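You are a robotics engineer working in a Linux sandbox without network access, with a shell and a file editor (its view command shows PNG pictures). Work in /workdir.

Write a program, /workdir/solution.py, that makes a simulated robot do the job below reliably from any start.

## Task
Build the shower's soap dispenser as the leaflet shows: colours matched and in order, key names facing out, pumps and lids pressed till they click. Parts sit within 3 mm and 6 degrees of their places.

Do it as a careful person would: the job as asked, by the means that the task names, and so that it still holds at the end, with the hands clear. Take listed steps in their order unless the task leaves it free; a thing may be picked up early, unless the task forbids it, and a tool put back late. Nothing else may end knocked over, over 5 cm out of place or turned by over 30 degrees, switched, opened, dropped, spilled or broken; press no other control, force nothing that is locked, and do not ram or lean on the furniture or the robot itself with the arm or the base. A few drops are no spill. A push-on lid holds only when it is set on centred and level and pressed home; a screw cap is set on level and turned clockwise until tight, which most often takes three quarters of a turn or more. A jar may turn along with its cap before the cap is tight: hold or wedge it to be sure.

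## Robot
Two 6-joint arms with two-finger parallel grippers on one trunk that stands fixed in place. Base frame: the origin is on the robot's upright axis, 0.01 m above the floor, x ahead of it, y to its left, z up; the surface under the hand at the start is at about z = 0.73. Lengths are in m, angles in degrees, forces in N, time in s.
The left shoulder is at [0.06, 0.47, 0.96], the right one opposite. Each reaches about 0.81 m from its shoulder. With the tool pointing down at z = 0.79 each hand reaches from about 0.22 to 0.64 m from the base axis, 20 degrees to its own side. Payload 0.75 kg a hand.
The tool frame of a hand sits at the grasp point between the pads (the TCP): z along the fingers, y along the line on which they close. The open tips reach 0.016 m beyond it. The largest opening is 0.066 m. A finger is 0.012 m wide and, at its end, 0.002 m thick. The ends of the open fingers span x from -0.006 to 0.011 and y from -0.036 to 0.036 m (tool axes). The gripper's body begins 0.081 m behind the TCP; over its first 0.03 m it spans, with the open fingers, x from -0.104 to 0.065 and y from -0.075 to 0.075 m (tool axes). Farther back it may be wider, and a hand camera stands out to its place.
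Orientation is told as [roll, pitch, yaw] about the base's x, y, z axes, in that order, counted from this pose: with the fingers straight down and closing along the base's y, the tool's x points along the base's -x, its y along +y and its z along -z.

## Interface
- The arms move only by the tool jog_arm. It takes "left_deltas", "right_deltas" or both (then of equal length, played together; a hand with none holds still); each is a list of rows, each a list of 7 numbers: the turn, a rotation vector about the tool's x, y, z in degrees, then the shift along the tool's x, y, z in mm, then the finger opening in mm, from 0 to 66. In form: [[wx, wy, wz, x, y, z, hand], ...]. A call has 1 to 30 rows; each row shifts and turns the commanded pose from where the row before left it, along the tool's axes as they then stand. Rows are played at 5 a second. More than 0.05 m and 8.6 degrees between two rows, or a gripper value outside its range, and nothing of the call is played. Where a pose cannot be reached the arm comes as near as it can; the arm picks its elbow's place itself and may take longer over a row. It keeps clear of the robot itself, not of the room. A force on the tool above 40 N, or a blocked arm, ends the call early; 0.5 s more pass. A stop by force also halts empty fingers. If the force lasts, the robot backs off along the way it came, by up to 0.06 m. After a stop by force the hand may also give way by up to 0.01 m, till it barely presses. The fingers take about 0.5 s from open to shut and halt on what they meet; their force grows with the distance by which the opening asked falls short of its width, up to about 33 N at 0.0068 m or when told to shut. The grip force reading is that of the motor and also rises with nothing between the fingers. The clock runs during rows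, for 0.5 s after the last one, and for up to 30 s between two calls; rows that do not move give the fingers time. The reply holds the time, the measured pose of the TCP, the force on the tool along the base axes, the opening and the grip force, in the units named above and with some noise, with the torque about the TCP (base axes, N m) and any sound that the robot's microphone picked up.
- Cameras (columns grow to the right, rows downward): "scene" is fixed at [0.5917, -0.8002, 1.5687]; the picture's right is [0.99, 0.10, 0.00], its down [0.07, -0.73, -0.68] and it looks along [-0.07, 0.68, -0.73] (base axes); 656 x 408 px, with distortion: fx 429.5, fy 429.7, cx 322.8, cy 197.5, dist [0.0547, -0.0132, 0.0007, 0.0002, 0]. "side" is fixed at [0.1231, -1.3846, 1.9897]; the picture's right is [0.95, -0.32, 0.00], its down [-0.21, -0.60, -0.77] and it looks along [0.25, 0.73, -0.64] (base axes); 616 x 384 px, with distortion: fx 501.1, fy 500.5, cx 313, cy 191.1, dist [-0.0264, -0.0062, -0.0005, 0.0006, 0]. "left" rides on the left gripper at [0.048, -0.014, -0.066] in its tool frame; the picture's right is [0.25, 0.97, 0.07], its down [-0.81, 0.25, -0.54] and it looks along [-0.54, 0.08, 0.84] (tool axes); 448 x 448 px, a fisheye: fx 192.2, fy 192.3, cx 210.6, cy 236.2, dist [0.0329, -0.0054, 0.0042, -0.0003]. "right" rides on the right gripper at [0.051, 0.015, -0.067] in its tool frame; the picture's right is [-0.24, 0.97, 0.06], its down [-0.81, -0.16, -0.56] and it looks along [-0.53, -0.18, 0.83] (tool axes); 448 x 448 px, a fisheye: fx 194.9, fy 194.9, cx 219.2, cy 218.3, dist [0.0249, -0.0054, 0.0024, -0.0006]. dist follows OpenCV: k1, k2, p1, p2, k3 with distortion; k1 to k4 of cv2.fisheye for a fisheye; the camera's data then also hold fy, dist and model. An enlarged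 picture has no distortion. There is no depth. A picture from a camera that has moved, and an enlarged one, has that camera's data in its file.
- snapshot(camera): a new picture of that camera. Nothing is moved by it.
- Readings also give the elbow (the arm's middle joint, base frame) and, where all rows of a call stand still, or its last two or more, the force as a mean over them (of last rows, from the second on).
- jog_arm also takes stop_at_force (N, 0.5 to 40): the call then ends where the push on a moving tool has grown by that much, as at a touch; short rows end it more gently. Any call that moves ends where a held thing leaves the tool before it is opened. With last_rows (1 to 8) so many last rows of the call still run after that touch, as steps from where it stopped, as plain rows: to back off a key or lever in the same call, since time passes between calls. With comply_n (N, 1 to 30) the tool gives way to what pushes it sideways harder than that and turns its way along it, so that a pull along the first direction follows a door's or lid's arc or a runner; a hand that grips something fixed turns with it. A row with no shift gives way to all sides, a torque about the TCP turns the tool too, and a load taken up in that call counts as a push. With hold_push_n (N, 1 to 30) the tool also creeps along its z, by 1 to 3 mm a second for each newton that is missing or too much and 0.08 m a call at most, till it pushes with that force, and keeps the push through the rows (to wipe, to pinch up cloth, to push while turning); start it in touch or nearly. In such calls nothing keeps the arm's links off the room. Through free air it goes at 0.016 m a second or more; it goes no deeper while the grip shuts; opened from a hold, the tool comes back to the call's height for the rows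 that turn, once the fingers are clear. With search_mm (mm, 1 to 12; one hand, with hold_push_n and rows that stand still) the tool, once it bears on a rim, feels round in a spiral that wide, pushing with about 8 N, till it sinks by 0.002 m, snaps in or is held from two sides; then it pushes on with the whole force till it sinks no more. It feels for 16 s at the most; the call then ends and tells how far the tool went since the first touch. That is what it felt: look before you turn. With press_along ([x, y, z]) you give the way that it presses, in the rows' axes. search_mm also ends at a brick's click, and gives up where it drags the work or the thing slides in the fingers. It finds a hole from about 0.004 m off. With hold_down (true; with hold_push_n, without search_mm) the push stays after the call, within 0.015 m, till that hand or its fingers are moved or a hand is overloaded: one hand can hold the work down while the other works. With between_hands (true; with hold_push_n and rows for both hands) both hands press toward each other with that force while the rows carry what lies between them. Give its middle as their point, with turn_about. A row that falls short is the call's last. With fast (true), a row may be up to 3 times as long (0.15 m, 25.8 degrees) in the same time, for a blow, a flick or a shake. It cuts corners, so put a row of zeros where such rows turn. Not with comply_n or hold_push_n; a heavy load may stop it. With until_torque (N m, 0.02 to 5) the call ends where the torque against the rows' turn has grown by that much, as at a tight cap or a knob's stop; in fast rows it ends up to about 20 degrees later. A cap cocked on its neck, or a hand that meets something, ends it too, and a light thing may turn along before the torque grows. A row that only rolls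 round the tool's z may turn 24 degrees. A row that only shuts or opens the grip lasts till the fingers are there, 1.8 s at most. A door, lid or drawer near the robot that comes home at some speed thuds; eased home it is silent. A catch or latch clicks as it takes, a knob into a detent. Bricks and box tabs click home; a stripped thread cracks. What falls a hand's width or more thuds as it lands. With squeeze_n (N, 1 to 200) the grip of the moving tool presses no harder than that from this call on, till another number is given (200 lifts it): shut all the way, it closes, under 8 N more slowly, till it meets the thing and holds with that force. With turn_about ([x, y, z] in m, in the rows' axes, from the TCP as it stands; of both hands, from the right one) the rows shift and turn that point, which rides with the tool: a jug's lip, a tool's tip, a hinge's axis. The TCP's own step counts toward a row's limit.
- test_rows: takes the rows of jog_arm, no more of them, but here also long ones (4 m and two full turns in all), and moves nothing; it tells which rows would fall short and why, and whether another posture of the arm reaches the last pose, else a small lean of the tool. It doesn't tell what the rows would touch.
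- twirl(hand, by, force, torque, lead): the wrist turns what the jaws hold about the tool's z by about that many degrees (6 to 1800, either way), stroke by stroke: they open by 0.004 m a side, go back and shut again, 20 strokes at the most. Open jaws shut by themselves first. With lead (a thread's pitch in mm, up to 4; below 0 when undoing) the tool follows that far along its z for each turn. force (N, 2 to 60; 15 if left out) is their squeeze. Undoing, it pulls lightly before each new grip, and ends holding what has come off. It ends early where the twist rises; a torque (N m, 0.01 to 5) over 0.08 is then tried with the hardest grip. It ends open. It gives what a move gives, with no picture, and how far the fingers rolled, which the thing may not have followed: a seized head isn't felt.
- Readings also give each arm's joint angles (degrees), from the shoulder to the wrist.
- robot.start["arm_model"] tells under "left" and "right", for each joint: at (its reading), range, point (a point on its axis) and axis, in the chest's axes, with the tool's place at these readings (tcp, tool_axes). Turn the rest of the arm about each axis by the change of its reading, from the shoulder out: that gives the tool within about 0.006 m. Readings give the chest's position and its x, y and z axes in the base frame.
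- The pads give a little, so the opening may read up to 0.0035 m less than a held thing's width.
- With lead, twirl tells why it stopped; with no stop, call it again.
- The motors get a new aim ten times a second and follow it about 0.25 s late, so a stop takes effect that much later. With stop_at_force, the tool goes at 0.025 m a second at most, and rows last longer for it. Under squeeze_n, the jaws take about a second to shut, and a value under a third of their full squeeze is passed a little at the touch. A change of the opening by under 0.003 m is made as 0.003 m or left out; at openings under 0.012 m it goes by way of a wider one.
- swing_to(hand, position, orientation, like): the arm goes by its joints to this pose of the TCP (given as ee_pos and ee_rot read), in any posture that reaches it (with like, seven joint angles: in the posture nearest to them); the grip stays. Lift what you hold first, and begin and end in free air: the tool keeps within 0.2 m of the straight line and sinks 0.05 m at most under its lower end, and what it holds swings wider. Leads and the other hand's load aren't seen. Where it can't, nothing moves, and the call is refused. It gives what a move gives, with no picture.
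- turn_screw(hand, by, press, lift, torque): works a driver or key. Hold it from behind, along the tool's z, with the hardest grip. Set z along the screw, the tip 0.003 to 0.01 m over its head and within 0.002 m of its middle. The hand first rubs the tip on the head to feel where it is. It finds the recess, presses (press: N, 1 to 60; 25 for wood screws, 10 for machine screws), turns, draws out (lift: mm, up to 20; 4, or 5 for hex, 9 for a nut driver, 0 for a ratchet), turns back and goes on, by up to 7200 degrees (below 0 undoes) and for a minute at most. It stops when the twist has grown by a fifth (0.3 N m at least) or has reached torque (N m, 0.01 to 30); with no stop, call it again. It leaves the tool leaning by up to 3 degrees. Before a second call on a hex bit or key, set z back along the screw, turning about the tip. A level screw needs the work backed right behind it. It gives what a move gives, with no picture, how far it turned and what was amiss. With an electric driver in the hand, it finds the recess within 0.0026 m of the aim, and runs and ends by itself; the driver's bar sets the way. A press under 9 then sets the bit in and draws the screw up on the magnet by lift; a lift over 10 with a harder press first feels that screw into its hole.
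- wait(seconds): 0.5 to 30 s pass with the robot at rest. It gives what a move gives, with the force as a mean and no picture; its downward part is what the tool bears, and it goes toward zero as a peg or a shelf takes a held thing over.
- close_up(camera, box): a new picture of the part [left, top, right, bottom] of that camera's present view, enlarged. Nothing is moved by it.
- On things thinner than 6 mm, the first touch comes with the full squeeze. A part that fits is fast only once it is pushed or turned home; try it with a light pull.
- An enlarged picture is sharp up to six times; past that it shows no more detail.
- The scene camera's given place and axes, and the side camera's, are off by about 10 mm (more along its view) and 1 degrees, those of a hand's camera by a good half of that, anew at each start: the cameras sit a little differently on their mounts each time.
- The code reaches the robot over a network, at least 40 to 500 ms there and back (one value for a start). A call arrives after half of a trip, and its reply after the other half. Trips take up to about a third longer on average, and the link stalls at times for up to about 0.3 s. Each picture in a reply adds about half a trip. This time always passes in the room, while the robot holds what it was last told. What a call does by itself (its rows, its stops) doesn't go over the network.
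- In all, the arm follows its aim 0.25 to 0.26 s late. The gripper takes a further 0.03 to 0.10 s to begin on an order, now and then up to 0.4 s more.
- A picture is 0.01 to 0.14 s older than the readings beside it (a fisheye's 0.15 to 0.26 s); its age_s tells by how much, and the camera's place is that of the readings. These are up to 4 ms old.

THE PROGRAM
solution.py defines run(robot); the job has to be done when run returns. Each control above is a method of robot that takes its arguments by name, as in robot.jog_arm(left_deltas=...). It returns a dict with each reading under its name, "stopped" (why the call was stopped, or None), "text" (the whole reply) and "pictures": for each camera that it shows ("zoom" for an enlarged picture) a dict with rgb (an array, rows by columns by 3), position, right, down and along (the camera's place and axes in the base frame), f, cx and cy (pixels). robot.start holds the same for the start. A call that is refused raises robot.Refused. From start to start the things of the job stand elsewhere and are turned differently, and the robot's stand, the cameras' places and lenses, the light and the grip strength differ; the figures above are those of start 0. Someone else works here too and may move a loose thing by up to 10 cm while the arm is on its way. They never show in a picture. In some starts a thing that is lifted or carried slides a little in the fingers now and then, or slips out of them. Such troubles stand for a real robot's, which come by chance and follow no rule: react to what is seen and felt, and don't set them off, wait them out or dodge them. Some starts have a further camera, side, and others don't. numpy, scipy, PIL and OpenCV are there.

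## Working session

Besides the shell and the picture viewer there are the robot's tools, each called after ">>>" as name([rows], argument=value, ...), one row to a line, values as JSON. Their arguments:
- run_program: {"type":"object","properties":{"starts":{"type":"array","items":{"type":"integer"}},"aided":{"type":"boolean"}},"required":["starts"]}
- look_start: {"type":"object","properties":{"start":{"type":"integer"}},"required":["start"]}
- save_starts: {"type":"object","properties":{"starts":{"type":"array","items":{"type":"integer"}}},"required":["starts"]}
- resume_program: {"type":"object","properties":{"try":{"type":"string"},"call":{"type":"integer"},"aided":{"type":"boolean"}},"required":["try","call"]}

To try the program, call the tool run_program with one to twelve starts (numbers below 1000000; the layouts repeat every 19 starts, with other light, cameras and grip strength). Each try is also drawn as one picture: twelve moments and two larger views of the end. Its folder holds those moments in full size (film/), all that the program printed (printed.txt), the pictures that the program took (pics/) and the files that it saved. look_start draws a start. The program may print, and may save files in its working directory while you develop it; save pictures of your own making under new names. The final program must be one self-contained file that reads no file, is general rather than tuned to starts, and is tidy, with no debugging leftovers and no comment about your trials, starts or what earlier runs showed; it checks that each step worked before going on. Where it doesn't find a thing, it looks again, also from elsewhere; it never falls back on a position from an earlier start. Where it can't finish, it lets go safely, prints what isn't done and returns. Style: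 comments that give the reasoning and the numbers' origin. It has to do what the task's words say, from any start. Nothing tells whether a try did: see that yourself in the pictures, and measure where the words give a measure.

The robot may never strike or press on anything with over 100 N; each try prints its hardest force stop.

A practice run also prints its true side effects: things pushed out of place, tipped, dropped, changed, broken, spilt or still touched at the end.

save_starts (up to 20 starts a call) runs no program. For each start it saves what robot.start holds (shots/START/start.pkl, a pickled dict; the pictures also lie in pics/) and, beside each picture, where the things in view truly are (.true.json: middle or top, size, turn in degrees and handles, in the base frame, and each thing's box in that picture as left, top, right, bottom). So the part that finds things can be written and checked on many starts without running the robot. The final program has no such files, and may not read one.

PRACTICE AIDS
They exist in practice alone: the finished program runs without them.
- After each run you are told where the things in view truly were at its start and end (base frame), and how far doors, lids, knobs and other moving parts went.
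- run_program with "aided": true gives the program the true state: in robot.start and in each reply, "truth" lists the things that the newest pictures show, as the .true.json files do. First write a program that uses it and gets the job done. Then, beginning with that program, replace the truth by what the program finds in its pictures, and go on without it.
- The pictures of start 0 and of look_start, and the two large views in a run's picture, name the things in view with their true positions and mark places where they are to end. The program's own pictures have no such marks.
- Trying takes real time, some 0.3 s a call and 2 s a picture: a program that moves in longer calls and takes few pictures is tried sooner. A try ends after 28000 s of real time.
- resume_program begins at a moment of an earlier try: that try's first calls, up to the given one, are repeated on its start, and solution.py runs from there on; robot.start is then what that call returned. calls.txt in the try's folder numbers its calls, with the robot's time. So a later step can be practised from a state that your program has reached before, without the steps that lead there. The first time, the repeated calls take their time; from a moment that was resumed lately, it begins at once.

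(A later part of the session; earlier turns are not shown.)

```bash
cd /workdir && cat src/d_parts.py src/e_kin.py src/f_arm.py src/g_room.py
```

```text
# ---------------------------------------------------------------- the dispenser's parts
# Sizes in mm, measured in enlarged pictures. All parts share one scale, which is found at the start.
# Each part's frame is under its middle as it sits in the dispenser: x to the right, y to the back, z up.
DECK, PITCH = 49.6, 76.26


def base_shape():
    shape = Shape(5).box((-138, -59.1, 0), (138, 43, 5.7), 1.9).box((-128.8, 28.5, 5.7), (128.8, 34.2, 69), 1.9)
    shape.box((-128.8, -51.9, 35.2), (128.8, 28.5, DECK)).box((-128.8, -33, 5.7), (128.8, 28.5, 37))
    shape.line((-128.8, 28.5, DECK), (-128.8, -51.9, DECK), (128.8, -51.9, DECK), (128.8, 28.5, DECK))
    shape.line((-128.8, -51.9, 35.2), (128.8, -51.9, 35.2))
    for x in (-PITCH, 0, PITCH):
        slot = [(x - 19.3, -46.3, DECK), (x + 19.3, -46.3, DECK), (x + 19.3, -30.9, DECK), (x - 19.3, -30.9, DECK)]
        shape.rings((12.5, DECK), x=x).line(*slot, slot[0])
    for x in (-120.1, 120.1):
        shape.cone((6.5, DECK), (6.5, 182.2), x=x).cone((3.75, 182.2), (3.75, 198.3), x=x)
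        shape.cone((3.75, 198.3), (2.3, 201.3), x=x).rings((6.5, 182.2), (2.3, 201.3), x=x)
    return shape


def leaflet_shape():
    """The card, upright and facing -y; the solid takes in the flap that props it."""
    shape = Shape(12).box((-207, 0.5, 0), (207, 250, 298))
    return shape.line((-207, 0, 0), (207, 0, 0), (207, 0, 298), (-207, 0, 298), (-207, 0, 0))


def turned(spacing, *sections):
    """A turned part from its sections, each a run of (radius, z) corners."""
    shape = Shape(spacing)
    for section in sections:
        for low, high in zip(section, section[1:]):
            shape.cone(low, high)
    return shape


def part_shapes():
    pump = turned(2.5, [(11.1, 0), (12.4, 1.3), (12.4, 17)], [(19.05, 17), (19.05, 37.1), (18.2, 38)],
                  [(13.3, 38), (13.3, 49.5)])
    pump.rings((11.1, 0), (12.4, 1.3), (12.4, 17), (19.05, 17), (19.05, 22.7), (19.05, 26.6), (19.05, 37.1),
               (18.2, 38), (13.3, 38), (13.3, 49.5), (8.9, 49.5))
    valve = turned(2, [(6.6, 0), (7.6, 1), (7.6, 10.5)], [(11.7, 10.5), (11.7, 11.5)],
                   [(6.6, 11.5), (6.6, 22.1), (4.8, 24.8)])
    valve.rings((6.6, 0), (7.6, 1), (11.7, 10.5), (11.7, 11.5), (6.6, 11.5), (4.8, 24.8))
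    key = Shape(2.5).box((-23.8, -9.45, 10.1), (23.8, 9.45, 38.1), 2.8).box((-19.2, -6.9, 0), (19.2, 6.9, 11), 0)
    tank = turned(4, [(24.8, 0), (24.8, 90.6)])
    tank.rings((22.4, 90.6), *[(24.8, z) for z in (0, 11.4, 32.1, 51.2, 70.3, 90.6)])
    strainer = turned(3, [(17.1, 0), (20.4, 21)], [(24.3, 21), (24.3, 23.85)], [(6.1, 23.85), (6.1, 35.3), (5.1, 36.7)])
    strainer.rings((17.1, 0), (24.3, 21), (24.3, 23.85), (19.4, 23.85), (6.1, 35.3), (5.1, 36.7))
    lid = turned(3, [(27.9, 0), (27.9, 27.9), (27, 28.8)]).rings((27.9, 0), (27.9, 27.9), (27, 28.8))
    bar = Shape(5).box((-108, -9.7, 0), (108, 9.7, 13.4), 0.7)
    for x in (-120.1, 120.1):
        bar.cone((12.9, 0), (12.9, 13.4), x=x).rings((12.9, 0), (12.9, 13.4), (4.5, 0), (4.5, 13.4), x=x)
    return dict(pump=pump, valve=valve, key=key, tank=tank, strainer=strainer, lid=lid, bar=bar)


SOAPS = ("green", "orange", "purple")


@dataclasses.dataclass(eq=False)
class Kind:
    name: str
    colours: tuple
    on: str             # what carries it
    seat: tuple         # y and z of its place on the base
    entry: float        # how far above its place it meets the narrow part of its seat
    clear: float        # how far above its place it is free of its seat
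    holds: list         # where to grip: height, width, axis of closing, and how far short of the fingertips
    tumbles: tuple      # the turns about its x, in degrees, in which it can lie on a table; the usual one first
    repeats: int = 10   # the turn about its z, in degrees, that leaves it the same
    clicks: bool = False

    @property
    def round(self):
        return self.repeats < 180


# In the order of the leaflet's steps.
KINDS = (
    Kind("pump", ("grey",), "base", (0, 32.6), 17, 17, [(29, 38.1, EY, 8), (24.75, 49.5, EZ, 13)], (90, 0, 180),
         clicks=True),
    Kind("valve", ("blue",), "pump", (0, 71.6), 10.5, 10.5, [(19.3, 13.2, EY, 4)], (0, 66, 118)),
    Kind("key", SOAPS, "base", (-38.6, 39.5), 10, 10, [(26, 18.9, EY, 11), (26, 47.6, EX, 11)], (0, 90, 180, 270), 360),
    Kind("tank", SOAPS, "pump", (0, 70.6), 11.5, 26, [(68, 49.6, EY, 14)], (0, 90)),
    Kind("strainer", ("grey",), "tank", (0, 140.2), 10, 21, [(31.7, 12.2, EY, 4)], (0, 71, 146)),
    Kind("lid", SOAPS, "tank", (0, 152), 12, 25, [(17, 55.8, EY, 12)], (0, 90, 180), clicks=True),
    Kind("bar", ("grey",), "base", (0, 182.2), 19, 19, [(9, 19.4, EY, 4)], (0, 90), 180))


class Part(Thing):
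    def __init__(self, kind, colour, shape, pose):
        super().__init__(shape, pose)
        self.kind, self.colour, self.seated = kind, colour, False

    def __str__(self):
        return f"{self.colour} {self.kind.name}"


def resting_poses(kind, shape, tumbles, step):
    """The part lying with its middle over a table's origin, in these tumbles and turned in steps of degrees."""
    poses = []
    for tumble in tumbles:
        pose = spin(EX, tumble * DEG) @ shift(-shape.bounds.mean(0))
        outermost = shape.points if kind.round else np.array(list(itertools.product(*shape.bounds.T)))
        yaws = np.arange(0, 360 if tumble % 180 else 1 if kind.round else 180, step)    # till its outline repeats
        poses.extend(spin(EZ, yaws * DEG) @ rise(-carry(pose, outermost)[:, 2].min()) @ pose)
    return np.array(poses)


# ---------------------------------------------------------------- the arms' geometry
# Waist, shoulder, elbow, forearm roll, wrist, tool roll: each joint's axis and the link that follows
# it along z, from robot.start["arm_model"]. Shoulder and elbow read CRANK off these straight links.
AXES = (EZ, EY, EY, EZ, EY, EZ)
LINKS = (0, 0.30586, 0.3, 0, 0, 0.19975)
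CRANK = np.array([0, 11.23, -11.23, 0, 0, 0]) * DEG


def link_poses(joints):
    """The pose of each link's far end, seen from the shoulder; the last one is the tool's."""
    poses = [np.eye(4)]
    for axis, length, angles in zip(AXES, LINKS, np.moveaxis(joints, -1, 0)):
        poses.append(poses[-1] @ spin(axis, angles) @ frame(place=EZ * length))
    return poses[1:]


def joints_for(tools):
    """Joint angles for tool poses, with the elbow up; out of reach the elbow comes out straight."""
    _, upper, fore, _, _, hand = LINKS
    x, y, z = np.moveaxis(carry(tools, -hand * EZ), -1, 0)
    elbow = np.arccos(np.clip((x * x + y * y + z * z - upper ** 2 - fore ** 2) / (2 * upper * fore), -1, 1))
    waist = np.arctan2(y, x)
    shoulder = np.arctan2(np.hypot(x, y), z) - np.arctan2(fore * np.sin(elbow), upper + fore * np.cos(elbow))
    rest = spin(EY, -shoulder - elbow) @ spin(EZ, -waist) @ tools
    return np.stack([waist, shoulder, elbow, np.arctan2(rest[..., 1, 2], rest[..., 0, 2]),
                     np.arccos(rest[..., 2, 2].clip(-1, 1)), np.arctan2(rest[..., 2, 1], -rest[..., 2, 0])], axis=-1)


def jacobian(joints, point=np.zeros(3)):
    """How the tool turns (rows 0 to 2) and a point of it moves (rows 3 to 5) with each joint."""
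    poses = link_poses(joints)
    axes = [pose[:3, :3] @ axis for pose, axis in zip(poses, AXES)]
    pivots = [np.zeros(3)] + [pose[:3, 3] for pose in poses[:-1]]
    return np.hstack([axes, np.cross(axes, carry(poses[-1], point) - pivots)]).T


def joint_margin(joints):
    """Degrees left to the joints' ends, where a straight elbow or wrist (they steer badly) counts as an end."""
    low, high = np.array([[-110, -60, 20, -170, 12, -170], [110, 78, 150, 170, 121, 170]])
    return np.minimum(joints / DEG - low, high - joints / DEG).min(-1)


def finger_balls():
    """A finger: a triangle that tapers to its tip; y counts from the gripping face (mm, from outlines)."""
    stations = np.array([(-81, -20, 20, 8, 28), (-50, -25, 26, 8, 27), (-20, -16, 18, 4, 19), (0, -9, 13, 0, 9),
                         (16, -3, 8, 0, 3)])
    balls = []
    for z in (-72, -58, -45, -32, -21, -12, -5, 1, 6, 9.5, 12.5, 14.5):
        left, right, inner, outer = (np.interp(z, stations[:, 0], column) for column in stations.T[1:])
        half = (outer - inner) / 2
        balls.append(fill((left, inner, z - half), (right, outer, z + half)))
    return np.vstack(balls) * MM


FINGER = finger_balls()
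# Rail, motor, the block on top of the hand with its bracket, and the wrist, in the tool frame (mm).
HAND = np.vstack([fill((-40, -76, -108), (33, 76, -80)), fill((-40, -26, -150), (28, 26, -104)),
                  fill((-114, -23, -139), (-64, 23, -94), 14), fill((-70, -16, -137), (-36, 16, -108)),
                  fill((-28, -28, -228), (28, 28, -135))]) * MM
LIMB = fill((-32, -32, -330), (32, 32, 0)) * MM
TIP = np.array([2.5, 0, 16]) * MM       # the middle between the fingertips
WIDEST = 66 * MM


# ---------------------------------------------------------------- moving an arm

FINGERS_DOWN = np.diag([-1.0, 1, -1])
STIFFNESS = np.array([43, 265, 227, 78, 37, 10.4])      # N m per radian that a joint is held off its aim


def play(joints):
    """How far each joint's aim lies from the joint against sag, and how much farther against friction.

    Both were measured by moving the joints to and fro; they grow with the weight (N m) that they bear.
    """
    elbow = 3.75 * np.sin(joints[1] + joints[2])
    shoulder = elbow + 5.9 * np.sin(joints[1])
    sag = np.array([0, -0.2 - 0.145 * shoulder, -0.2 * elbow, 0, 0.13, 0])
    friction = np.array([0.22, 0.25 + 0.07 * shoulder, 0.5, 0.17, 0.16, 0.2])
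    return sag * DEG, friction * DEG


class Arm:
    """One arm with its camera. Joints and poses are the true ones: the readings with their errors taken out."""

    def __init__(self, robot, side):
        self.robot, self.side = robot, side
        self.mirror = np.array([-1, 1, 1, -1, 1, -1] if side == "left" else [1] * 6)
        self.shoulder = shift(np.add(robot.start["arm_model"][side]["point"][1], robot.start["chest position"]).round(3))
        self.read(robot.start)
        # The readings' errors stay the same through a start: the arm's stand, the joints' zeros and the
        # camera's mount. What these leave unexplained at one place is the drift.
        self.stand = Unknown(self.shoulder, 1, 4)
        self.zeros = [Unknown(np.eye(4), axis * 3, 0) for axis in AXES]
        told = inverse(self.shoulder @ link_poses(self.reading)[-1]) @ View(robot.start["pictures"][side]).pose
        self.mount = Unknown(told, 0.5, 4)
        self.forget_drift()
        self.aim, self.aim_known = self.reading, False      # the joints that were last commanded
        self.leaning = np.zeros(6)                          # the way that each joint last moved
        self.trim = np.zeros(6)                             # what play() was last seen to miss
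        self.opening, self.held = WIDEST, None

    def forget_drift(self):
        self.drift = Unknown(np.eye(4), 0.15, 0.7)

    def read(self, reply):
        """Take in a reply. Joints read to 0.1 degrees only, so the finer tool position refines them."""
        def value(name):
            return np.array(reply[f"{self.side}_{name}"], float)
        joints = np.delete(value("joint angles"), 2) * self.mirror * DEG + CRANK
        tool = self.shoulder @ link_poses(joints)[-1]
        axes = Rotation.from_euler("xyz", value("ee_rot") * DEG).as_matrix() @ FINGERS_DOWN
        error = np.r_[turn_vector(axes @ tool[:3, :3].T), value("ee_pos") - tool[:3, 3], np.zeros(6)]
        noise = np.array([0.04 * DEG] * 3 + [0.1 * MM] * 3 + [0.04 * DEG] * 6)
        slopes = np.vstack([jacobian(joints), np.eye(6)])
        self.reading = joints + np.linalg.lstsq(slopes / noise[:, None], error / noise, rcond=None)[0]
        self.width, self.force, self.text = float(value("grip_width")), value("wrist_force"), reply["text"]

    @property
    def offsets(self):
        return np.array([zero.offset[:3] @ axis for zero, axis in zip(self.zeros, AXES)])

    @property
    def joints(self):
        return self.reading + self.offsets

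    @property
    def chain(self):
        links = zip(map(spin, AXES, self.reading), self.zeros, rise(LINKS))
        return [self.stand, *itertools.chain(*links), self.drift]

    @property
    def tool(self):
        return self.tool_at(self.joints)

    def tool_at(self, joints):
        return self.stand.pose @ link_poses(joints)[-1] @ self.drift.pose

    def solve(self, tools):
        return joints_for(inverse(self.stand.pose) @ tools @ inverse(self.drift.pose))

    def balls(self, joints, opening, load=None, camera=True):
        """The arm as balls in the room; load is a shape with its pose in the tool frame."""
        finger = FINGER + [0, opening / 2, 0, 0]
        hand = [finger, finger * [1, -1, 1, 1], HAND]
        if camera:      # a 16 mm cube behind the lens, on a stalk from the rail
            body = np.r_[carry(self.mount.pose, -9 * MM * EZ), 16 * MM]
            hand.append(np.linspace(body, [30 * MM, body[1], -90 * MM, 10 * MM], 3))
        if load:
            hand.append(carry_balls(load[1], fill(*load[0].bounds)))
        poses = self.stand.pose @ link_poses(joints)
        parts = zip(poses[[5, 2, 1]], (np.vstack(hand), LIMB, LIMB))
        return np.concatenate([carry_balls(pose, balls) for pose, balls in parts], axis=-2)

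    @property
    def load(self):
        return self.held and (self.held.shape, product(self.held.chain[-2:]))

    def command(self, aims, **options):
        """Play one row for each of these aims."""
        poses = link_poses(np.array([self.aim, *aims]))[-1]
        steps = difference(poses[:-1], poses[1:]) / np.repeat([DEG, MM], 3)
        rows = np.c_[steps, np.full(len(steps), self.opening / MM)].round(4).tolist()
        for first in range(0, len(rows), 30):
            reply = self.robot.jog_arm(**{f"{self.side}_deltas": rows[first:first + 30]}, **options)
            self.read(reply)
            self.aim = aims[:first + 30][-1]
            if reply["stopped"]:
                self.aim, self.aim_known = self.reading + play(self.reading)[0], False
                raise Trouble(f"the {self.side} arm was stopped: {reply['stopped']}")

    def fix_aim(self):
        """Rows count from the commanded pose, which no reading tells; a swing on the spot sets it."""
        aim = self.reading + play(self.reading)[0]
        tool = self.shoulder @ link_poses(aim)[-1]
        angles = Rotation.from_matrix(tool[:3, :3] @ FINGERS_DOWN).as_euler("xyz") / DEG
        like = np.insert((aim - CRANK) * self.mirror / DEG, 2, 0)
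        self.read(self.robot.swing_to(hand=self.side, position=tool[:3, 3].tolist(), orientation=angles.tolist(),
                                      like=like.tolist()))
        self.aim, self.aim_known, self.leaning, self.trim = aim, True, np.zeros(6), np.zeros(6)

    def aim_for(self, joints):
        sag, friction = play(joints)
        return joints - self.offsets + sag + self.leaning * friction + self.trim

    def follow(self, path, free=True):
        """Move through these joints, a row each, with each joint led by its friction.

        In free air, what the arm then misses its goal by is made up for in the next move.
        """
        aims, last = [], self.joints
        for joints in path:
            moving = abs(joints - last) > 0.02 * DEG
            self.leaning = np.where(moving, np.sign(joints - last), self.leaning)
            if not aims:
                aims.append(self.aim_for(last))
            aims.append(self.aim_for(joints))
            last = np.where(moving, joints, last)
        self.command(aims + aims[-1:])      # the still row lets the fisheye's late picture catch up
        if free:
            self.trim = (self.trim + path[-1] - self.joints).clip(-DEG, DEG)

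    def line(self, tool, step=8 * MM, free=True):
        """Move the tool straight to a pose nearby, by step a row."""
        start = self.tool
        way = difference(start, tool)
        count = int(max(norm(way[3:]) / step, norm(way[:3]) / (3 * DEG))) + 1
        shares = np.arange(1, count + 1) / count
        path = self.solve(np.array([start @ frame(turn(way[:3] * share), way[3:] * share) for share in shares]))
        if joint_margin(path).min() < -5 or abs(np.diff([self.joints, *path], axis=0)).max() > 20 * DEG:
            raise Trouble(f"the {self.side} arm cannot go straight on from here")
        self.follow(path, free)

    def settle(self, tool, within, point=np.zeros(3), tries=5):
        """Correct until a point of the tool is where this pose puts it.

        The robot follows a commanded turn only to about 0.3 degrees, so that much of it is left alone.
        """
        for _ in range(tries):
            now = self.tool
            miss, twist = carry(tool, point) - carry(now, point), turn_vector(tool @ inverse(now))
            if norm(miss) < within and norm(twist) < 0.8 * DEG:
                return True
            twist *= max(0.0, 1 - 0.3 * DEG / (norm(twist) + 1e-9))
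            self.follow([self.solve(frame(turn(twist), carry(tool, point)) @ shift(-carry(now, point)) @ now)])
        return False

    def grip(self, opening, **options):
        self.opening = float(np.clip(opening, 0, WIDEST))
        self.command([self.aim] * 2, **options)


# ---------------------------------------------------------------- what is where

class Room:
    """The robot's knowledge of its surroundings, with the means to look at them and to move among them."""

    def __init__(self, robot):
        self.robot, self.random = robot, np.random.default_rng(0)
        self.arms = {side: Arm(robot, side) for side in ("left", "right")}
        self.fixed = {name: Unknown(View(picture).pose, 1, 12)
                      for name, picture in robot.start["pictures"].items() if name not in self.arms}
        self.base, self.leaflet, self.parts = None, None, []
        self.table, self.scale, self.shapes, self.casts = 0.74, 1.0, {}, {}
        self.platform = Thing(Shape().box((-300, -650, 790), (185, 650, 836)), np.eye(4))
        # Till the table is surveyed, the arms keep above the dispenser's posts and short of the leaflet.
        self.fence = Thing(Shape().box((200, -900, 700), (900, 900, 960)).box((740, -900, 700), (900, 900, 1050)),
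                           np.eye(4))

    @property
    def things(self):
        return [thing for thing in (self.base, self.leaflet, self.platform, *self.parts) if thing]

    def lacking(self, colour):
        """The kinds of this colour that have not been found, once for each piece."""
        kinds = [kind for kind in KINDS if colour in kind.colours]
        kinds = [kind for kind in kinds for _ in range(1 if kind.name == "bar" else 3 // len(kind.colours))]
        for part in self.parts:
            if part.colour == colour:
                kinds.remove(part.kind)
        return kinds

    def other(self, arm):
        return next(other for other in self.arms.values() if other is not arm)

    # -------- looking

    def lens(self, camera, picture=None):
        """The camera's view as it stands now; without a new picture it only serves to tell what would show."""
        balls = np.vstack([arm.balls(arm.joints, arm.width, camera=side != camera) for side, arm in self.arms.items()])
        if camera in self.arms:
            chain = self.arms[camera].chain + [self.arms[camera].mount]
        else:
            chain = [self.fixed[camera], Unknown(np.eye(4), 0.03, 0.1)]
        return View(picture or self.robot.start["pictures"][camera], camera, chain, balls + [0, 0, 0, 1.5 * MM])

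    def take(self, camera, points=None):
        """A new picture, enlarged round those of the points that lie in it."""
        box = points is not None and self.lens(camera).box_round(points)
        if box:
            return self.lens(camera, self.robot.close_up(camera=camera, box=box)["pictures"]["zoom"])
        return self.lens(camera, self.robot.snapshot(camera=camera)["pictures"][camera])

    def sightings(self, views, things):
        sightings = [Sighting(view, thing, self.things) for view in views for thing in things]
        return [sighting for sighting in sightings if len(sighting.points) > 5]

    # -------- moving

    def clearance(self, balls, ignore=(), most=0.04, table=True):
        """The gap between each set of balls and the table or the nearest thing, up to `most`."""
        centres, radii = balls[..., :3].reshape(-1, 3), balls[..., 3].ravel()
        gaps = np.minimum(centres[:, 2] - table * self.table - radii, most)
        for thing in self.things + [self.fence]:
            if not thing.holder and thing not in ignore:
                corners = thing.corners(most)
                near = np.flatnonzero(centres[:, 2] - radii < corners[:, 2].max())
                for axis in (1, 0):
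                    outside = abs(centres[near, axis] - corners[:, axis].mean()) - np.ptp(corners[:, axis]) / 2
                    near = near[outside < radii[near]]
                distances = thing.shape.distance(carry(inverse(thing.pose), centres[near]))
                gaps[near] = np.minimum(gaps[near], distances - radii[near])
        return gaps.reshape(balls.shape[:-1]).min(-1, initial=most)

    def gaps(self, arm, joints):
        """The clearance of an arm as it is now, with what it holds, in each of these postures."""
        balls = arm.balls(joints, max(arm.width, arm.opening), arm.load)
        other = self.other(arm)
        mine, theirs = balls[:, ::3], other.balls(other.joints, WIDEST)[::3]
        apart = cdist(mine[..., :3].reshape(-1, 3), theirs[:, :3]).reshape(len(joints), -1).min(1)
        return np.minimum(self.clearance(balls), apart - 0.1)

    def leg(self, arm, start, end, needed):
        """Rows from one posture straight to another, shorter where the room is tight; None if it is blocked."""
        sweeps = norm(np.diff(arm.balls(np.linspace(start, end, 5), arm.width, arm.load)[..., :3], axis=0))
        length = sweeps.max(1).sum()
        for spacing in (40 * MM, 8 * MM):
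            postures = np.linspace(start, end, int(length / spacing) + 3)
            gaps = self.gaps(arm, postures)
            if (gaps < needed(postures)).any():
                return None
        # The joints lag unequally, which bends the way by up to half a row's length.
        change = abs(end - start)
        rows = np.maximum(length / gaps.clip(6 * MM, 35 * MM), change.sum() / (7 * DEG)) / (len(postures) - 1)
        rows = np.r_[0, np.cumsum(np.maximum(rows[1:], rows[:-1]))]
        shares = np.interp(np.linspace(0, rows[-1], int(rows[-1]) + 2)[1:], rows, np.linspace(0, 1, len(rows)))
        return start + shares[:, None] * (end - start)

    def route(self, arm, goal, room):
        """Rows to a posture that keep `room` from all things, but for the way out of and into tight ends."""
        ends = np.array([arm.joints, goal])
        end_gaps, end_places = self.gaps(arm, ends), arm.tool_at(ends)[:, :3, 3]

        def needed(postures):
            away = cdist(arm.tool_at(postures)[:, :3, 3], end_places)
            return np.minimum(room, (end_gaps - 1.5 * MM + away * room / 0.15).min(1))

        # Stopovers: postures between the ends, drawn up and back and jumbled, and straight above the ends.
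        between = ends[0] + self.random.uniform(-0.3, 1.3, (160, 1)).clip(0, 1) * (ends[1] - ends[0])
        jumble = self.random.normal([0, -22, 5, 0, 0, 0], [12, 15, 20, 20, 20, 20], (160, 6)) * DEG
        above = arm.solve(rise([[0.02], [0.04], [0.08], [0.12], [0.18]]) @ arm.tool_at(ends)).reshape(-1, 6)
        stops = np.vstack([above, between + jumble * self.random.uniform(0.1, 1.5, (160, 1))])
        stops = np.vstack([ends, stops[(joint_margin(stops) > 0) & (self.gaps(arm, stops) > needed(stops))]])
        levers = stops * [0.5, 0.5, 0.4, 0.15, 0.2, 0.1]       # about how far each joint swings the hand
        lengths, legs = cdist(levers, levers) + 0.02, {}
        while len(legs) < 400:
            before = dijkstra(lengths, indices=1, return_predecessors=True)[1]
            if before[0] < 0:
                break
            here, rows = 0, []
            while here != 1:
                pair = here, before[here]
                if pair not in legs:
                    legs[pair] = self.leg(arm, *stops[list(pair)], needed)
                if legs[pair] is None:
                    lengths[pair] = lengths[pair[::-1]] = np.inf
                    break
                here = pair[1]
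                rows.extend(legs[pair])
            else:
                return rows
        return None

    def travel(self, arm, goal):
        """Go round all known things to a posture."""
        if not arm.aim_known:
            arm.fix_aim()
        for room in (25 * MM, 15 * MM, 8 * MM):
            rows = self.route(arm, goal, room)
            if rows:
                arm.trim = np.zeros(6)
                arm.forget_drift()
                return arm.follow(rows)
        raise Trouble(f"no free way for the {arm.side} arm")

    def park(self, arm):
        """Draw the arm up out of the other's way, to where its camera overlooks the table."""
        inward = -np.sign(arm.shoulder[1, 3])
        goal = np.array([25 * inward, 5, 72, 0, 90, 0]) * DEG
        if abs(arm.joints - goal).max() > 8 * DEG:
            self.travel(arm, goal)

    def viewpoints(self, arm, target, nearest, farthest):
        """Free postures in which the arm's camera sees the target past the fingers."""
        count = 4000
        slant = spin(EZ, self.random.uniform(0, 2 * np.pi, count)) @ spin(EY, self.random.uniform(115, 180, count) * DEG)
        roll = spin(EZ, self.random.uniform(0, 2 * np.pi, count))
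        back = rise(-self.random.uniform(nearest, farthest, count))
        # The fingers hide the picture's lower half, so the target goes 25 degrees above its centre.
        postures = arm.solve(shift(target) @ slant @ roll @ back @ spin(EX, -25 * DEG) @ inverse(arm.mount.pose))
        postures = postures[(joint_margin(postures) > 8) & (abs(postures[:, [3, 5]]).max(1) < 110 * DEG)][:300]
        return postures[self.gaps(arm, postures) > 0.03] if len(postures) else postures
```

```bash
cd /workdir && cat src/h_calib.py src/i_find.py src/j_plan.py
```

```text
# ---------------------------------------------------------------- calibration on the dispenser's base

def lock_on(room, view, degrees):
    """Turn a view whose direction is off by up to so many degrees until the base fits it; returns how well."""
    base, step = room.base, 4 * MM
    ray = base.middle - view.eye
    across = unit(np.cross(ray, view.pose[:3, 1]))
    offsets = lattice(norm(ray) * degrees * DEG + 15 * MM, step, across, np.cross(unit(ray), across))
    poses = [shift(base.middle + depth * unit(ray)) @ spin(unit(ray), roll * DEG) @ shift(-base.middle) @ base.pose
             for roll in np.arange(-degrees, degrees + 1, 2) for depth in np.array([-2, 0, 2]) * degrees * MM]
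    seen = sweep([view], base.shape, poses, offsets, step)[0][1]
    loose = Unknown(inverse(view.pose) @ base.pose @ inverse(seen) @ view.pose, degrees, 4 * degrees)
    view.chain = view.chain + [loose]
    sightings = room.sightings([view], [base])
    fit(sightings, [loose], (6, 4, 2.5, 0))
    view.chain[-1] = Unknown(np.eye(4), 0.02, 0.1)
    view.chain[-1].move(np.r_[difference(np.eye(4), loose.pose), 0])
    return quality(sightings)


def find_base(room):
    """Look for the base with each camera in turn. It faces the robot, give or take 40 degrees."""
    shape = base_shape()
    spots = lattice(0.5, 0.1) + [0.5, 0, room.table]
    for camera in [*room.fixed, *room.arms]:
        view = room.take(camera)
        shown = spots[(abs(spots[:, 0] - 0.5) < 0.25) & view.shows(spots + DECK * MM * EZ)]
        poses = (shift(shown)[:, None] @ spin(EZ, np.arange(-130, -49, 5) * DEG)).reshape(-1, 4, 4)
        for _, pose in sweep([view], shape, poses, lattice(0.072, 6 * MM), 6 * MM)[:3]:
            base = Thing(shape, pose)
            close = room.take(camera, base.hull(0.07))
            poses = pose @ spin(EZ, np.arange(-6, 7, 1.5) * DEG)
            base.believe(sweep([close], shape, poses, lattice(0.09, 3 * MM), 3 * MM)[0][1], 4, 20, 0.03)
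            sighting = Sighting(close, base)
            fit([sighting], [base.place], (6, 4, 2.5, 0))
            print("base", camera, round(quality([sighting]), 2), round(sighting.share, 2), base.pose[:3, 3].round(3))  #DEV
            if quality([sighting]) > 0.6 and sighting.share > 0.6:
                upright = shift(base.pose[:3, 3]) @ spin(EZ, np.arctan2(base.pose[1, 0], base.pose[0, 0]))
                base.believe(upright, (0, 0, 5), 30, 0.03, about=upright)
                return base
    return None


def calibrate(room):
    """Find the errors of both arms and all cameras, and the base's pose and scale, from views of the base."""
    base, sightings, wide = room.base, [], []
    # No loose part stands higher than a tank, and the leaflet stands behind the base.
    unseen = Shape().box((-900, -260, 0), (900, 500, 110)).box((-900, 200, 0), (900, 500, 300))
    room.fence = Thing(unseen.box((-160, -40, 0), (160, 40, 225)), base.pose)

    def add(camera, degrees):
        view = room.take(camera, base.hull(0.006 * degrees))
        match = lock_on(room, view, degrees)
        if match < 0.65: print("lock", camera, round(match, 2), (view.chain[-1].offset[:6] / np.repeat([DEG, MM], 3)).round(1))  #DEV
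        if match < 0.55:
            return False
        sightings.extend(room.sightings([view], [base]))
        fit(sightings, unknowns(sightings), (3, 0))
        return True

    room.fixed = {camera: pose for camera, pose in room.fixed.items() if add(camera, 4)}
    for side, arm in room.arms.items():
        postures, visited, good = room.viewpoints(arm, carry(base.pose, 0.06 * EZ), 0.26, 0.5), [], 0
        while good < 7:
            if len(visited) > 12 or not len(postures):
                raise Trouble(f"the {side} hand's camera does not make out the base")
            # Begin with the most ordinary posture, then go on to the one least like those so far.
            novelty = cdist(postures, visited).min(1) if good else -cdist(postures, postures).mean(1)
            visited.append(postures[novelty.argmax()])
            postures = np.delete(postures, novelty.argmax(), axis=0)
            room.travel(arm, visited[-1])
            good += add(side, 8 if good < 3 else 4)
            wide.append(room.take(side))
        room.park(arm)
    room.scale = 1 + base.place.offset[6]
    room.base = Thing(base.shape.scaled(room.scale), base.pose / [room.scale, room.scale, room.scale, 1])
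    room.shapes = {name: shape.scaled(room.scale) for name, shape in part_shapes().items()}
    room.table = room.base.pose[2, 3]
    return wide


def unknowns(sightings):
    return [link for s in sightings for link in s.chain + s.view.chain if isinstance(link, Unknown)]


# ---------------------------------------------------------------- finding the leaflet and the parts
# A tint is (log red / green, log blue / green), which hardly changes with brightness or shade.
TINTS = {"grey": (-0.03, 0.05), "green": (-0.68, -0.65), "orange": (0.72, -0.95), "purple": (0.5, 0.85),
         "blue": (-0.75, 0.7)}
LEAN = spin(EX, -30.3 * DEG)        # of the leaflet on its flap


def tints(view, points):
    """The picture's tints at these points of the room."""
    columns, rows = np.round(view.pixels(points)).astype(int).clip(0, view.size - 1).T
    levels = np.log(view.rgb[rows, columns] + 6.0)
    return levels[:, [0, 2]] - levels[:, [1]]


def colours(room, view, points):
    """The name of the colour at each point; "table" where there is none of the parts' colours."""
    cast, table = room.casts[view.camera]
    return np.array([*TINTS, "table"])[cdist(tints(view, points), [*(cast + list(TINTS.values())), table]).argmin(1)]


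def learn_casts(room, views):
    """Each camera's tint of the white deck and of the table."""
    deck = carry(room.base.pose, np.array(list(itertools.product(range(-105, 106, 10), (-22, 20), [DECK + 4]))) * MM)
    table = carry(room.base.pose, lattice(0.18, 0.02) * [2.5, 1, 0])
    for camera in {view.camera for view in views}:
        seen = [np.vstack([tints(view, points[view.shows(points, room.things)]) for view in views
                           if view.camera == camera]) for points in (deck, table)]
        room.casts[camera] = [np.median(values, axis=0) if len(values) else np.zeros(2) for values in seen]


def close_ups(room, thing, margin, count=2, without=None):
    """Enlarged pictures of a thing from the cameras that see it best."""
    points, merits = thing.hull(0.0)[::18], {}
    for camera in [*room.arms, *room.fixed]:
        lens = room.lens(camera)
        share = lens.shows(points, [other for other in room.things if other is not thing]).mean()
        if share > 0.25 and camera != without:
            merits[camera] = share ** 2 * np.sqrt(lens.focal[0] / norm(lens.eye - thing.middle))
    return [room.take(camera, thing.hull(margin)) for camera in sorted(merits, key=merits.get, reverse=True)[:count]]


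def best_views(room, views, point, count):
    """The views that show a point of the table largest."""
    views = [view for view in views if view.shows(point[None], room.things)[0]]
    return sorted(views, key=lambda view: norm(view.eye - point) / view.focal[0])[:count]


def read_leaflet(room, views):
    """Find the leaflet, which leans behind the base; returns the colours of its view from above, left to right."""
    near = best_views(room, views, carry(room.base.pose, np.array([0.1, 0.3, 0.1])), 8)
    feet, size = room.base.pose @ shift([(x, 0.27, 0) for x in np.arange(-0.4, 0.41, 0.1)]), 1.02 * room.scale
    for step in (16 * MM, 6 * MM):      # its place, turn and size: roughly, then finely
        poses = (feet[:, None] @ spin(EZ, np.arange(-2, 3) * step / 0.15) @ LEAN).reshape(-1, 4, 4)
        found = {size: sweep(near, leaflet_shape().scaled(size), poses, lattice(7 * step, step), step, room.things)[0]
                 for size in size + np.arange(-2, 3) * step / 0.3}
        size = max(found, key=lambda size: found[size][0])
        feet = found[size][1][None] @ inverse(LEAN)
    leaflet = Thing(leaflet_shape().scaled(size), found[size][1])
    leaflet.place.allow(2, 8, 0.03)
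    close = close_ups(room, leaflet, 0.02)
    sightings = room.sightings(views + close, [leaflet])
    fit(sightings, [leaflet.place], (6, 4, 2.5, 0))
    order = []
    for x in (49, 99, 149):     # the three keys in that panel, mm from the card's middle and lower edge
        points = carry(leaflet.pose, lattice(4 * MM, 2 * MM, EX, EZ) + np.array([x, 0, 26]) * size * MM)
        seen = np.concatenate([colours(room, view, points[view.shows(points, room.things)]) for view in views + close])
        order.append(max(SOAPS, key=list(seen).count))
    print("leaflet", round(quality(sightings), 2), order, (inverse(room.base.pose) @ leaflet.pose)[:3, 3].round(3), leaflet.place.offset.round(3))  #DEV
    if quality(sightings) < 0.65 or len(set(order)) < 3:
        return None
    room.leaflet = leaflet
    return order


def agreement(room, part, views):
    """How well these views show a part where it is thought to be; each view may be a millimetre or two off."""
    others = [thing for thing in room.things if thing is not part]
    copies = [Thing(part.shape, part.pose, 0, 1) for _ in views]
    sightings = [Sighting(view, copy, others) for view, copy in zip(views, copies)]
    fit(sightings, [copy.place for copy in copies], (2, 0))
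    return quality(sightings)


def refine(room, part, views):
    """Fit a part that lies on the table to these views; returns how well it fits."""
    part.believe(part.pose, (0.5, 0.5, 0 if part.kind.round and abs(part.pose[2, 2]) > 0.99 else 8), (4, 4, 1))
    fit(room.sightings(views, [part]), [part.place])
    overlaps = room.clearance(np.pad(part.hull(0.0), ((0, 0), (0, 1))), (part, room.fence)) < -4 * MM
    return 0.0 if overlaps else agreement(room, part, views)


def name_side(room, key, views):
    """Above zero if the key's name and white stripes are on its -y face, below zero if on the other."""
    verdict = 0.0
    for view, side in itertools.product(views, (-1, 1)):
        face = np.array(list(itertools.product(range(-12, 13, 3), [side * 10], np.arange(14, 32, 0.5))))
        points = carry(key.pose, face * MM * room.scale)
        shown = view.shows(points, [thing for thing in room.things if thing is not key])
        facing = side * key.pose[:3, 1] @ unit(view.eye - key.middle)
        if facing > 0.2 and shown.mean() > 0.7:
            strength = norm(tints(view, points[shown]) - room.casts[view.camera][0])
            pale = (strength < 0.5 * np.percentile(strength, 80)).mean()
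            print("   pale", key, view.camera, side, round(facing, 2), round(pale, 2))  #DEV
            verdict += -side * facing * np.clip(pale / 0.2 - 1, -1, 1)
    return verdict


class TableMap:
    """The colours that views show on a grid over the table, at the height of the flattest part."""
    STEP, HEIGHT = 4 * MM, 13 * MM

    def __init__(self, room):
        self.room, self.views, self.names, self.weights = room, [], [], []
        # The base is bolted to the middle of a table that is 1.3 m wide, 0.21 m from its front edge.
        grid = np.stack(np.meshgrid(np.arange(-0.63, 0.63, self.STEP), np.arange(-0.2, 0.42, self.STEP), [0.0]), -1)
        self.size, self.floor = grid.shape[:2], carry(room.base.pose, grid.reshape(-1, 3))
        self.cells, self.tree = self.floor + self.HEIGHT * EZ, KDTree(self.floor[:, :2])

    def add(self, view):
        rays = view.eye - self.cells
        self.views.append(view)
        self.names.append(colours(self.room, view, self.cells))
        # Near and steep views smear a tall thing least.
        shown = view.shows(self.cells - rays * self.HEIGHT / rays[:, 2:], self.room.things)
        self.weights.append(shown * view.focal[0] * rays[:, 2] ** 2 / norm(rays) ** 3)

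    def explain(self, thing):
        """Discount what a known thing covers."""
        local = inverse(thing.pose)
        near = np.array(self.tree.query_ball_point(thing.middle[:2], thing.radius + 0.2))
        for view, weights in zip(self.views, self.weights):
            weights[near] *= ~thing.shape.hides(carry(local, view.eye), carry(local, self.cells[near]), 4 * MM)

    def votes(self, colour):
        """For each cell, the share of the views that show this colour there."""
        return sum(w * (names == colour) for w, names in zip(self.weights, self.names)) / (sum(self.weights) + 30)

    def guesses(self, kind, tumbles, votes, cell, views):
        """The best few poses of a kind of part that would cover this cell and lie on voted cells all along."""
        shape = self.room.shapes[kind.name]
        radius = Thing(shape, np.eye(4)).radius
        near = np.array(self.tree.query_ball_point(self.floor[cell, :2], radius + 0.01))
        near = near[votes[near] > 0.15]
        poses = resting_poses(kind, shape, tumbles, min(15, 6 * MM / radius / DEG))
        cores = carry(poses, fill(*shape.bounds)[:, :3])[:, None, :, :2]
        support = np.array([votes[self.tree.query(core + self.floor[near, None, :2])[1]].mean(-1) for core in cores])
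        found = []
        for pose, backed in zip(poses, support > max(0.3, 0.6 * support.max(initial=0))):
            if backed.any():
                places = self.floor[near[backed]]
                middle = places.mean(0)
                found += sweep(views, shape, [shift(middle) @ pose], places - middle, self.STEP, self.room.things)
        return [(score, kind, pose) for score, pose in found]

    def identify(self, colour, votes, cell, tumbled):
        """The part of this colour that lies at a cell, or None."""
        room, kinds = self.room, dict.fromkeys(self.room.lacking(colour))
        spot = Thing(Shape().cone((45, 0), (45, 60)).rings((45, 5), (45, 60)), shift(self.floor[cell]))
        close = close_ups(room, spot, 0.02)
        views = close + best_views(room, self.views, self.cells[cell], 3)
        best, best_match = None, 0.55
        report = []  #DEV
        for kind in kinds:
            guesses = self.guesses(kind, kind.tumbles if tumbled else kind.tumbles[:1], votes, cell, views)
            for _, _, pose in sorted(guesses, key=lambda guess: -guess[0])[:5]:
                part = Part(kind, colour, room.shapes[kind.name], pose)
                match = refine(room, part, views)
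                report.append((round(float(match), 2), kind.name, int(np.arctan2(part.pose[1, 0], part.pose[0, 0]) / DEG)))  #DEV
                if match > best_match:
                    best, best_match = part, match
        print("identify", colour, round(votes[cell], 2), self.floor[cell].round(3), [v.camera for v in close], sorted(set(report))[::-1][:6])  #DEV
        if best and best.kind.name == "key" and name_side(room, best, close) < 0:
            best.believe(best.pose @ spin(EZ, np.pi))
        return best

    def find_parts(self, tumbled):
        """Add to the room the parts that it lacks and that show in the views."""
        for colour in TINTS:
            tried = np.zeros(len(self.cells), bool)
            for _ in range(len(self.room.lacking(colour)) + 6):
                votes = self.votes(colour)
                blobs = cv2.GaussianBlur(votes.reshape(self.size), (0, 0), 2).ravel() * ~tried
                if blobs.max() < 0.2 or not self.room.lacking(colour):
                    break
                part = self.identify(colour, votes, blobs.argmax(), tumbled)
                if part:
                    self.room.parts.append(part)
                    self.explain(part)
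                else:
                    tried |= norm(self.cells - self.cells[blobs.argmax()]) < 0.03


def tour(room):
    """Pictures of the table's ends and middle from close above, one after another."""
    for arm, side in zip(room.arms.values(), (-1, 1)):
        for x, y in ((0.2, 0.1), (0.45, 0.15), (0.4, -0.1)):
            target = carry(room.base.pose, np.array([side * x, y, 0]))
            postures = room.viewpoints(arm, target, 0.3, 0.42)
            if len(postures):
                rays = unit((arm.tool_at(postures) @ arm.mount.pose)[:, :3, 3] - target)
                room.travel(arm, postures[(rays[:, 2] - 0.1 * abs(postures[:, [3, 5]]).sum(1)).argmax()])
                yield room.take(arm.side)
        room.park(arm)


# ---------------------------------------------------------------- choosing grips and stopovers

SPARE = 10 * MM         # the fingers open this much wider than the part
HOVER = 45 * MM         # the hand comes down and leaves straight over this height


@dataclasses.dataclass
class Move:
    """One pick and place."""
    arm: Arm
    grasp: np.ndarray   # the tool's pose in the part's frame
    width: float
    goal: np.ndarray    # the part's pose afterwards


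def grasps(room, kind):
    """Tool poses in a part's frame, from all round each hold's axis, and the widths that they grip."""
    poses, widths = [], []
    for height, width, axis, bite in kind.holds:
        approach = EX if axis[2] else -EZ
        for sign in (1,) if kind.round and not axis[2] else (1, -1):
            upright = frame(np.column_stack([np.cross(sign * axis, approach), sign * axis, approach]))
            tilts = spin(EY, np.arange(0, 1 if axis[2] else 360, 10) * DEG)
            poses.extend(rise(height * room.scale * MM) @ upright @ tilts @ shift(bite * MM * EZ - TIP))
            widths += [width * room.scale * MM] * len(tilts)
    return np.array(poses), np.array(widths)


def stances(room, arm, part, pose, grips, widths, rough=False):
    """For each grip on a part at this pose, the cost of the best way to stand the arm and that tool pose.

    A rough answer leaves out what the hand would meet, and so is never too high.
    """
    tools = pose @ spin(EZ, np.arange(0, 360, part.kind.repeats) * DEG) @ grips[:, None]
    costs = np.full(tools.shape[:2], np.inf)
    # The fingers have to close nearly level to come down on both sides of the part.
    able = (abs(tools[..., 2, 1]) < 0.2) & (tools[..., 2, 2] < 3 * (tools[..., 2, 3] - room.table) - 0.2)
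    joints = arm.solve(rise([[0], [HOVER]]) @ tools[able])
    margin = joint_margin(joints).min(0)
    # Best are joints far from their ends, a wrist that is little twisted and a hand that points down.
    awkward = (1 - margin / 20).clip(0) ** 2 + 0.1 * norm(joints[0][:, [3, 5]]) ** 2 + 1 + tools[able][:, 2, 2]
    costs[able] = np.where(margin > 0, awkward + 3 * abs(tools[able][:, 2, 1]), np.inf)
    for width in () if rough else set(widths):
        able = np.isfinite(costs) & (widths == width)[:, None]
        joints = arm.solve(rise([[0], [HOVER / 2], [HOVER]]) @ tools[able])
        balls = np.hstack(arm.balls(joints, min(width + SPARE, WIDEST)))
        # The fingertips are steered by sight; the bulky rest of the hand is known less well.
        tips, rest = (room.clearance(balls[:, chosen], [part], 0.012) for chosen in
                      ((balls[:1, :, 3] < 5 * MM).any(0), (balls[:1, :, 3] >= 5 * MM).any(0)))
        tight = 2 * (1 - tips / (4 * MM)).clip(0) ** 2 + 3 * (1 - rest / (12 * MM)) ** 2
        costs[able] += np.where(np.minimum(tips, rest - MM) > 0, tight, np.inf)
    best = np.arange(len(grips)), costs.argmin(1)
    return costs[best], tools[best]


def stopovers(room, part):
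    """Poses in which the part could be set down on free spots of the table, as it lies now or upright."""
    spots = carry(room.base.pose, room.random.uniform((-0.5, -0.14, 0), (0.5, 0.2, 0), (400, 3)))
    reach = max(part.radius + 15 * MM, 45 * MM)
    spots = spots[room.clearance(np.pad(spots + 15 * MM * EZ, ((0, 0), (0, 1)))[:, None], [part], reach, False) >= reach]
    spots = spots[:120]
    lying = shift(-np.r_[part.middle[:2], room.table]) @ part.pose
    rests = np.array([np.eye(4), rise(-carry(lying, part.shape.rim)[:, 2].min()) @ lying])
    return shift(spots) @ spin(EZ, room.random.uniform(0, 2 * np.pi, len(spots))) @ rests[np.arange(len(spots)) % 2]


def plan(room, part, goal):
    """The cost and the first move of the easiest way to bring a part to a pose, by stopovers if need be."""
    arms, (grips, widths) = list(room.arms.values()), grasps(room, part.kind)

    def rate(pose, rough=False):
        return np.concatenate([stances(room, arm, part, pose, grips, widths, rough)[0] for arm in arms])

    poses, exact = [part.pose, goal], {0, 1}
    costs = [rate(pose) for pose in poses]
    if min(costs[0] + costs[1]) > 5:
        poses.extend(stopovers(room, part))
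        costs += [rate(pose, True) for pose in poses[2:]]
    costs = np.array(costs)
    links = np.array([(row + costs).min(1) for row in costs])
    while True:
        totals, after = dijkstra(links + 2, indices=1, return_predecessors=True)
        if after[0] < 0:
            return np.inf, None
        way = [after[0]]
        while way[-1] != 1:
            way.append(after[way[-1]])
        if exact.issuperset(way):
            side, grip = divmod((costs[0] + costs[way[0]]).argmin(), len(grips))
            print("plan", part, round(totals[0], 1), "moves", len(way), arms[side].side, "grip", grip, costs[[0, way[0]], side * len(grips) + grip].round(1))  #DEV
            return totals[0], Move(arms[side], grips[grip], widths[grip], poses[way[0]])
        for node in set(way) - exact:
            costs[node] = rate(poses[node])
            links[node] = links[:, node] = (costs[node] + costs).min(1)
            exact.add(node)


def seat_of(room, kind, station):
    """The pose in which a part belongs at a station: -1 is the left one, 1 the right one."""
    return room.base.pose @ shift(np.array([station * PITCH, *kind.seat]) * room.scale * MM)
```

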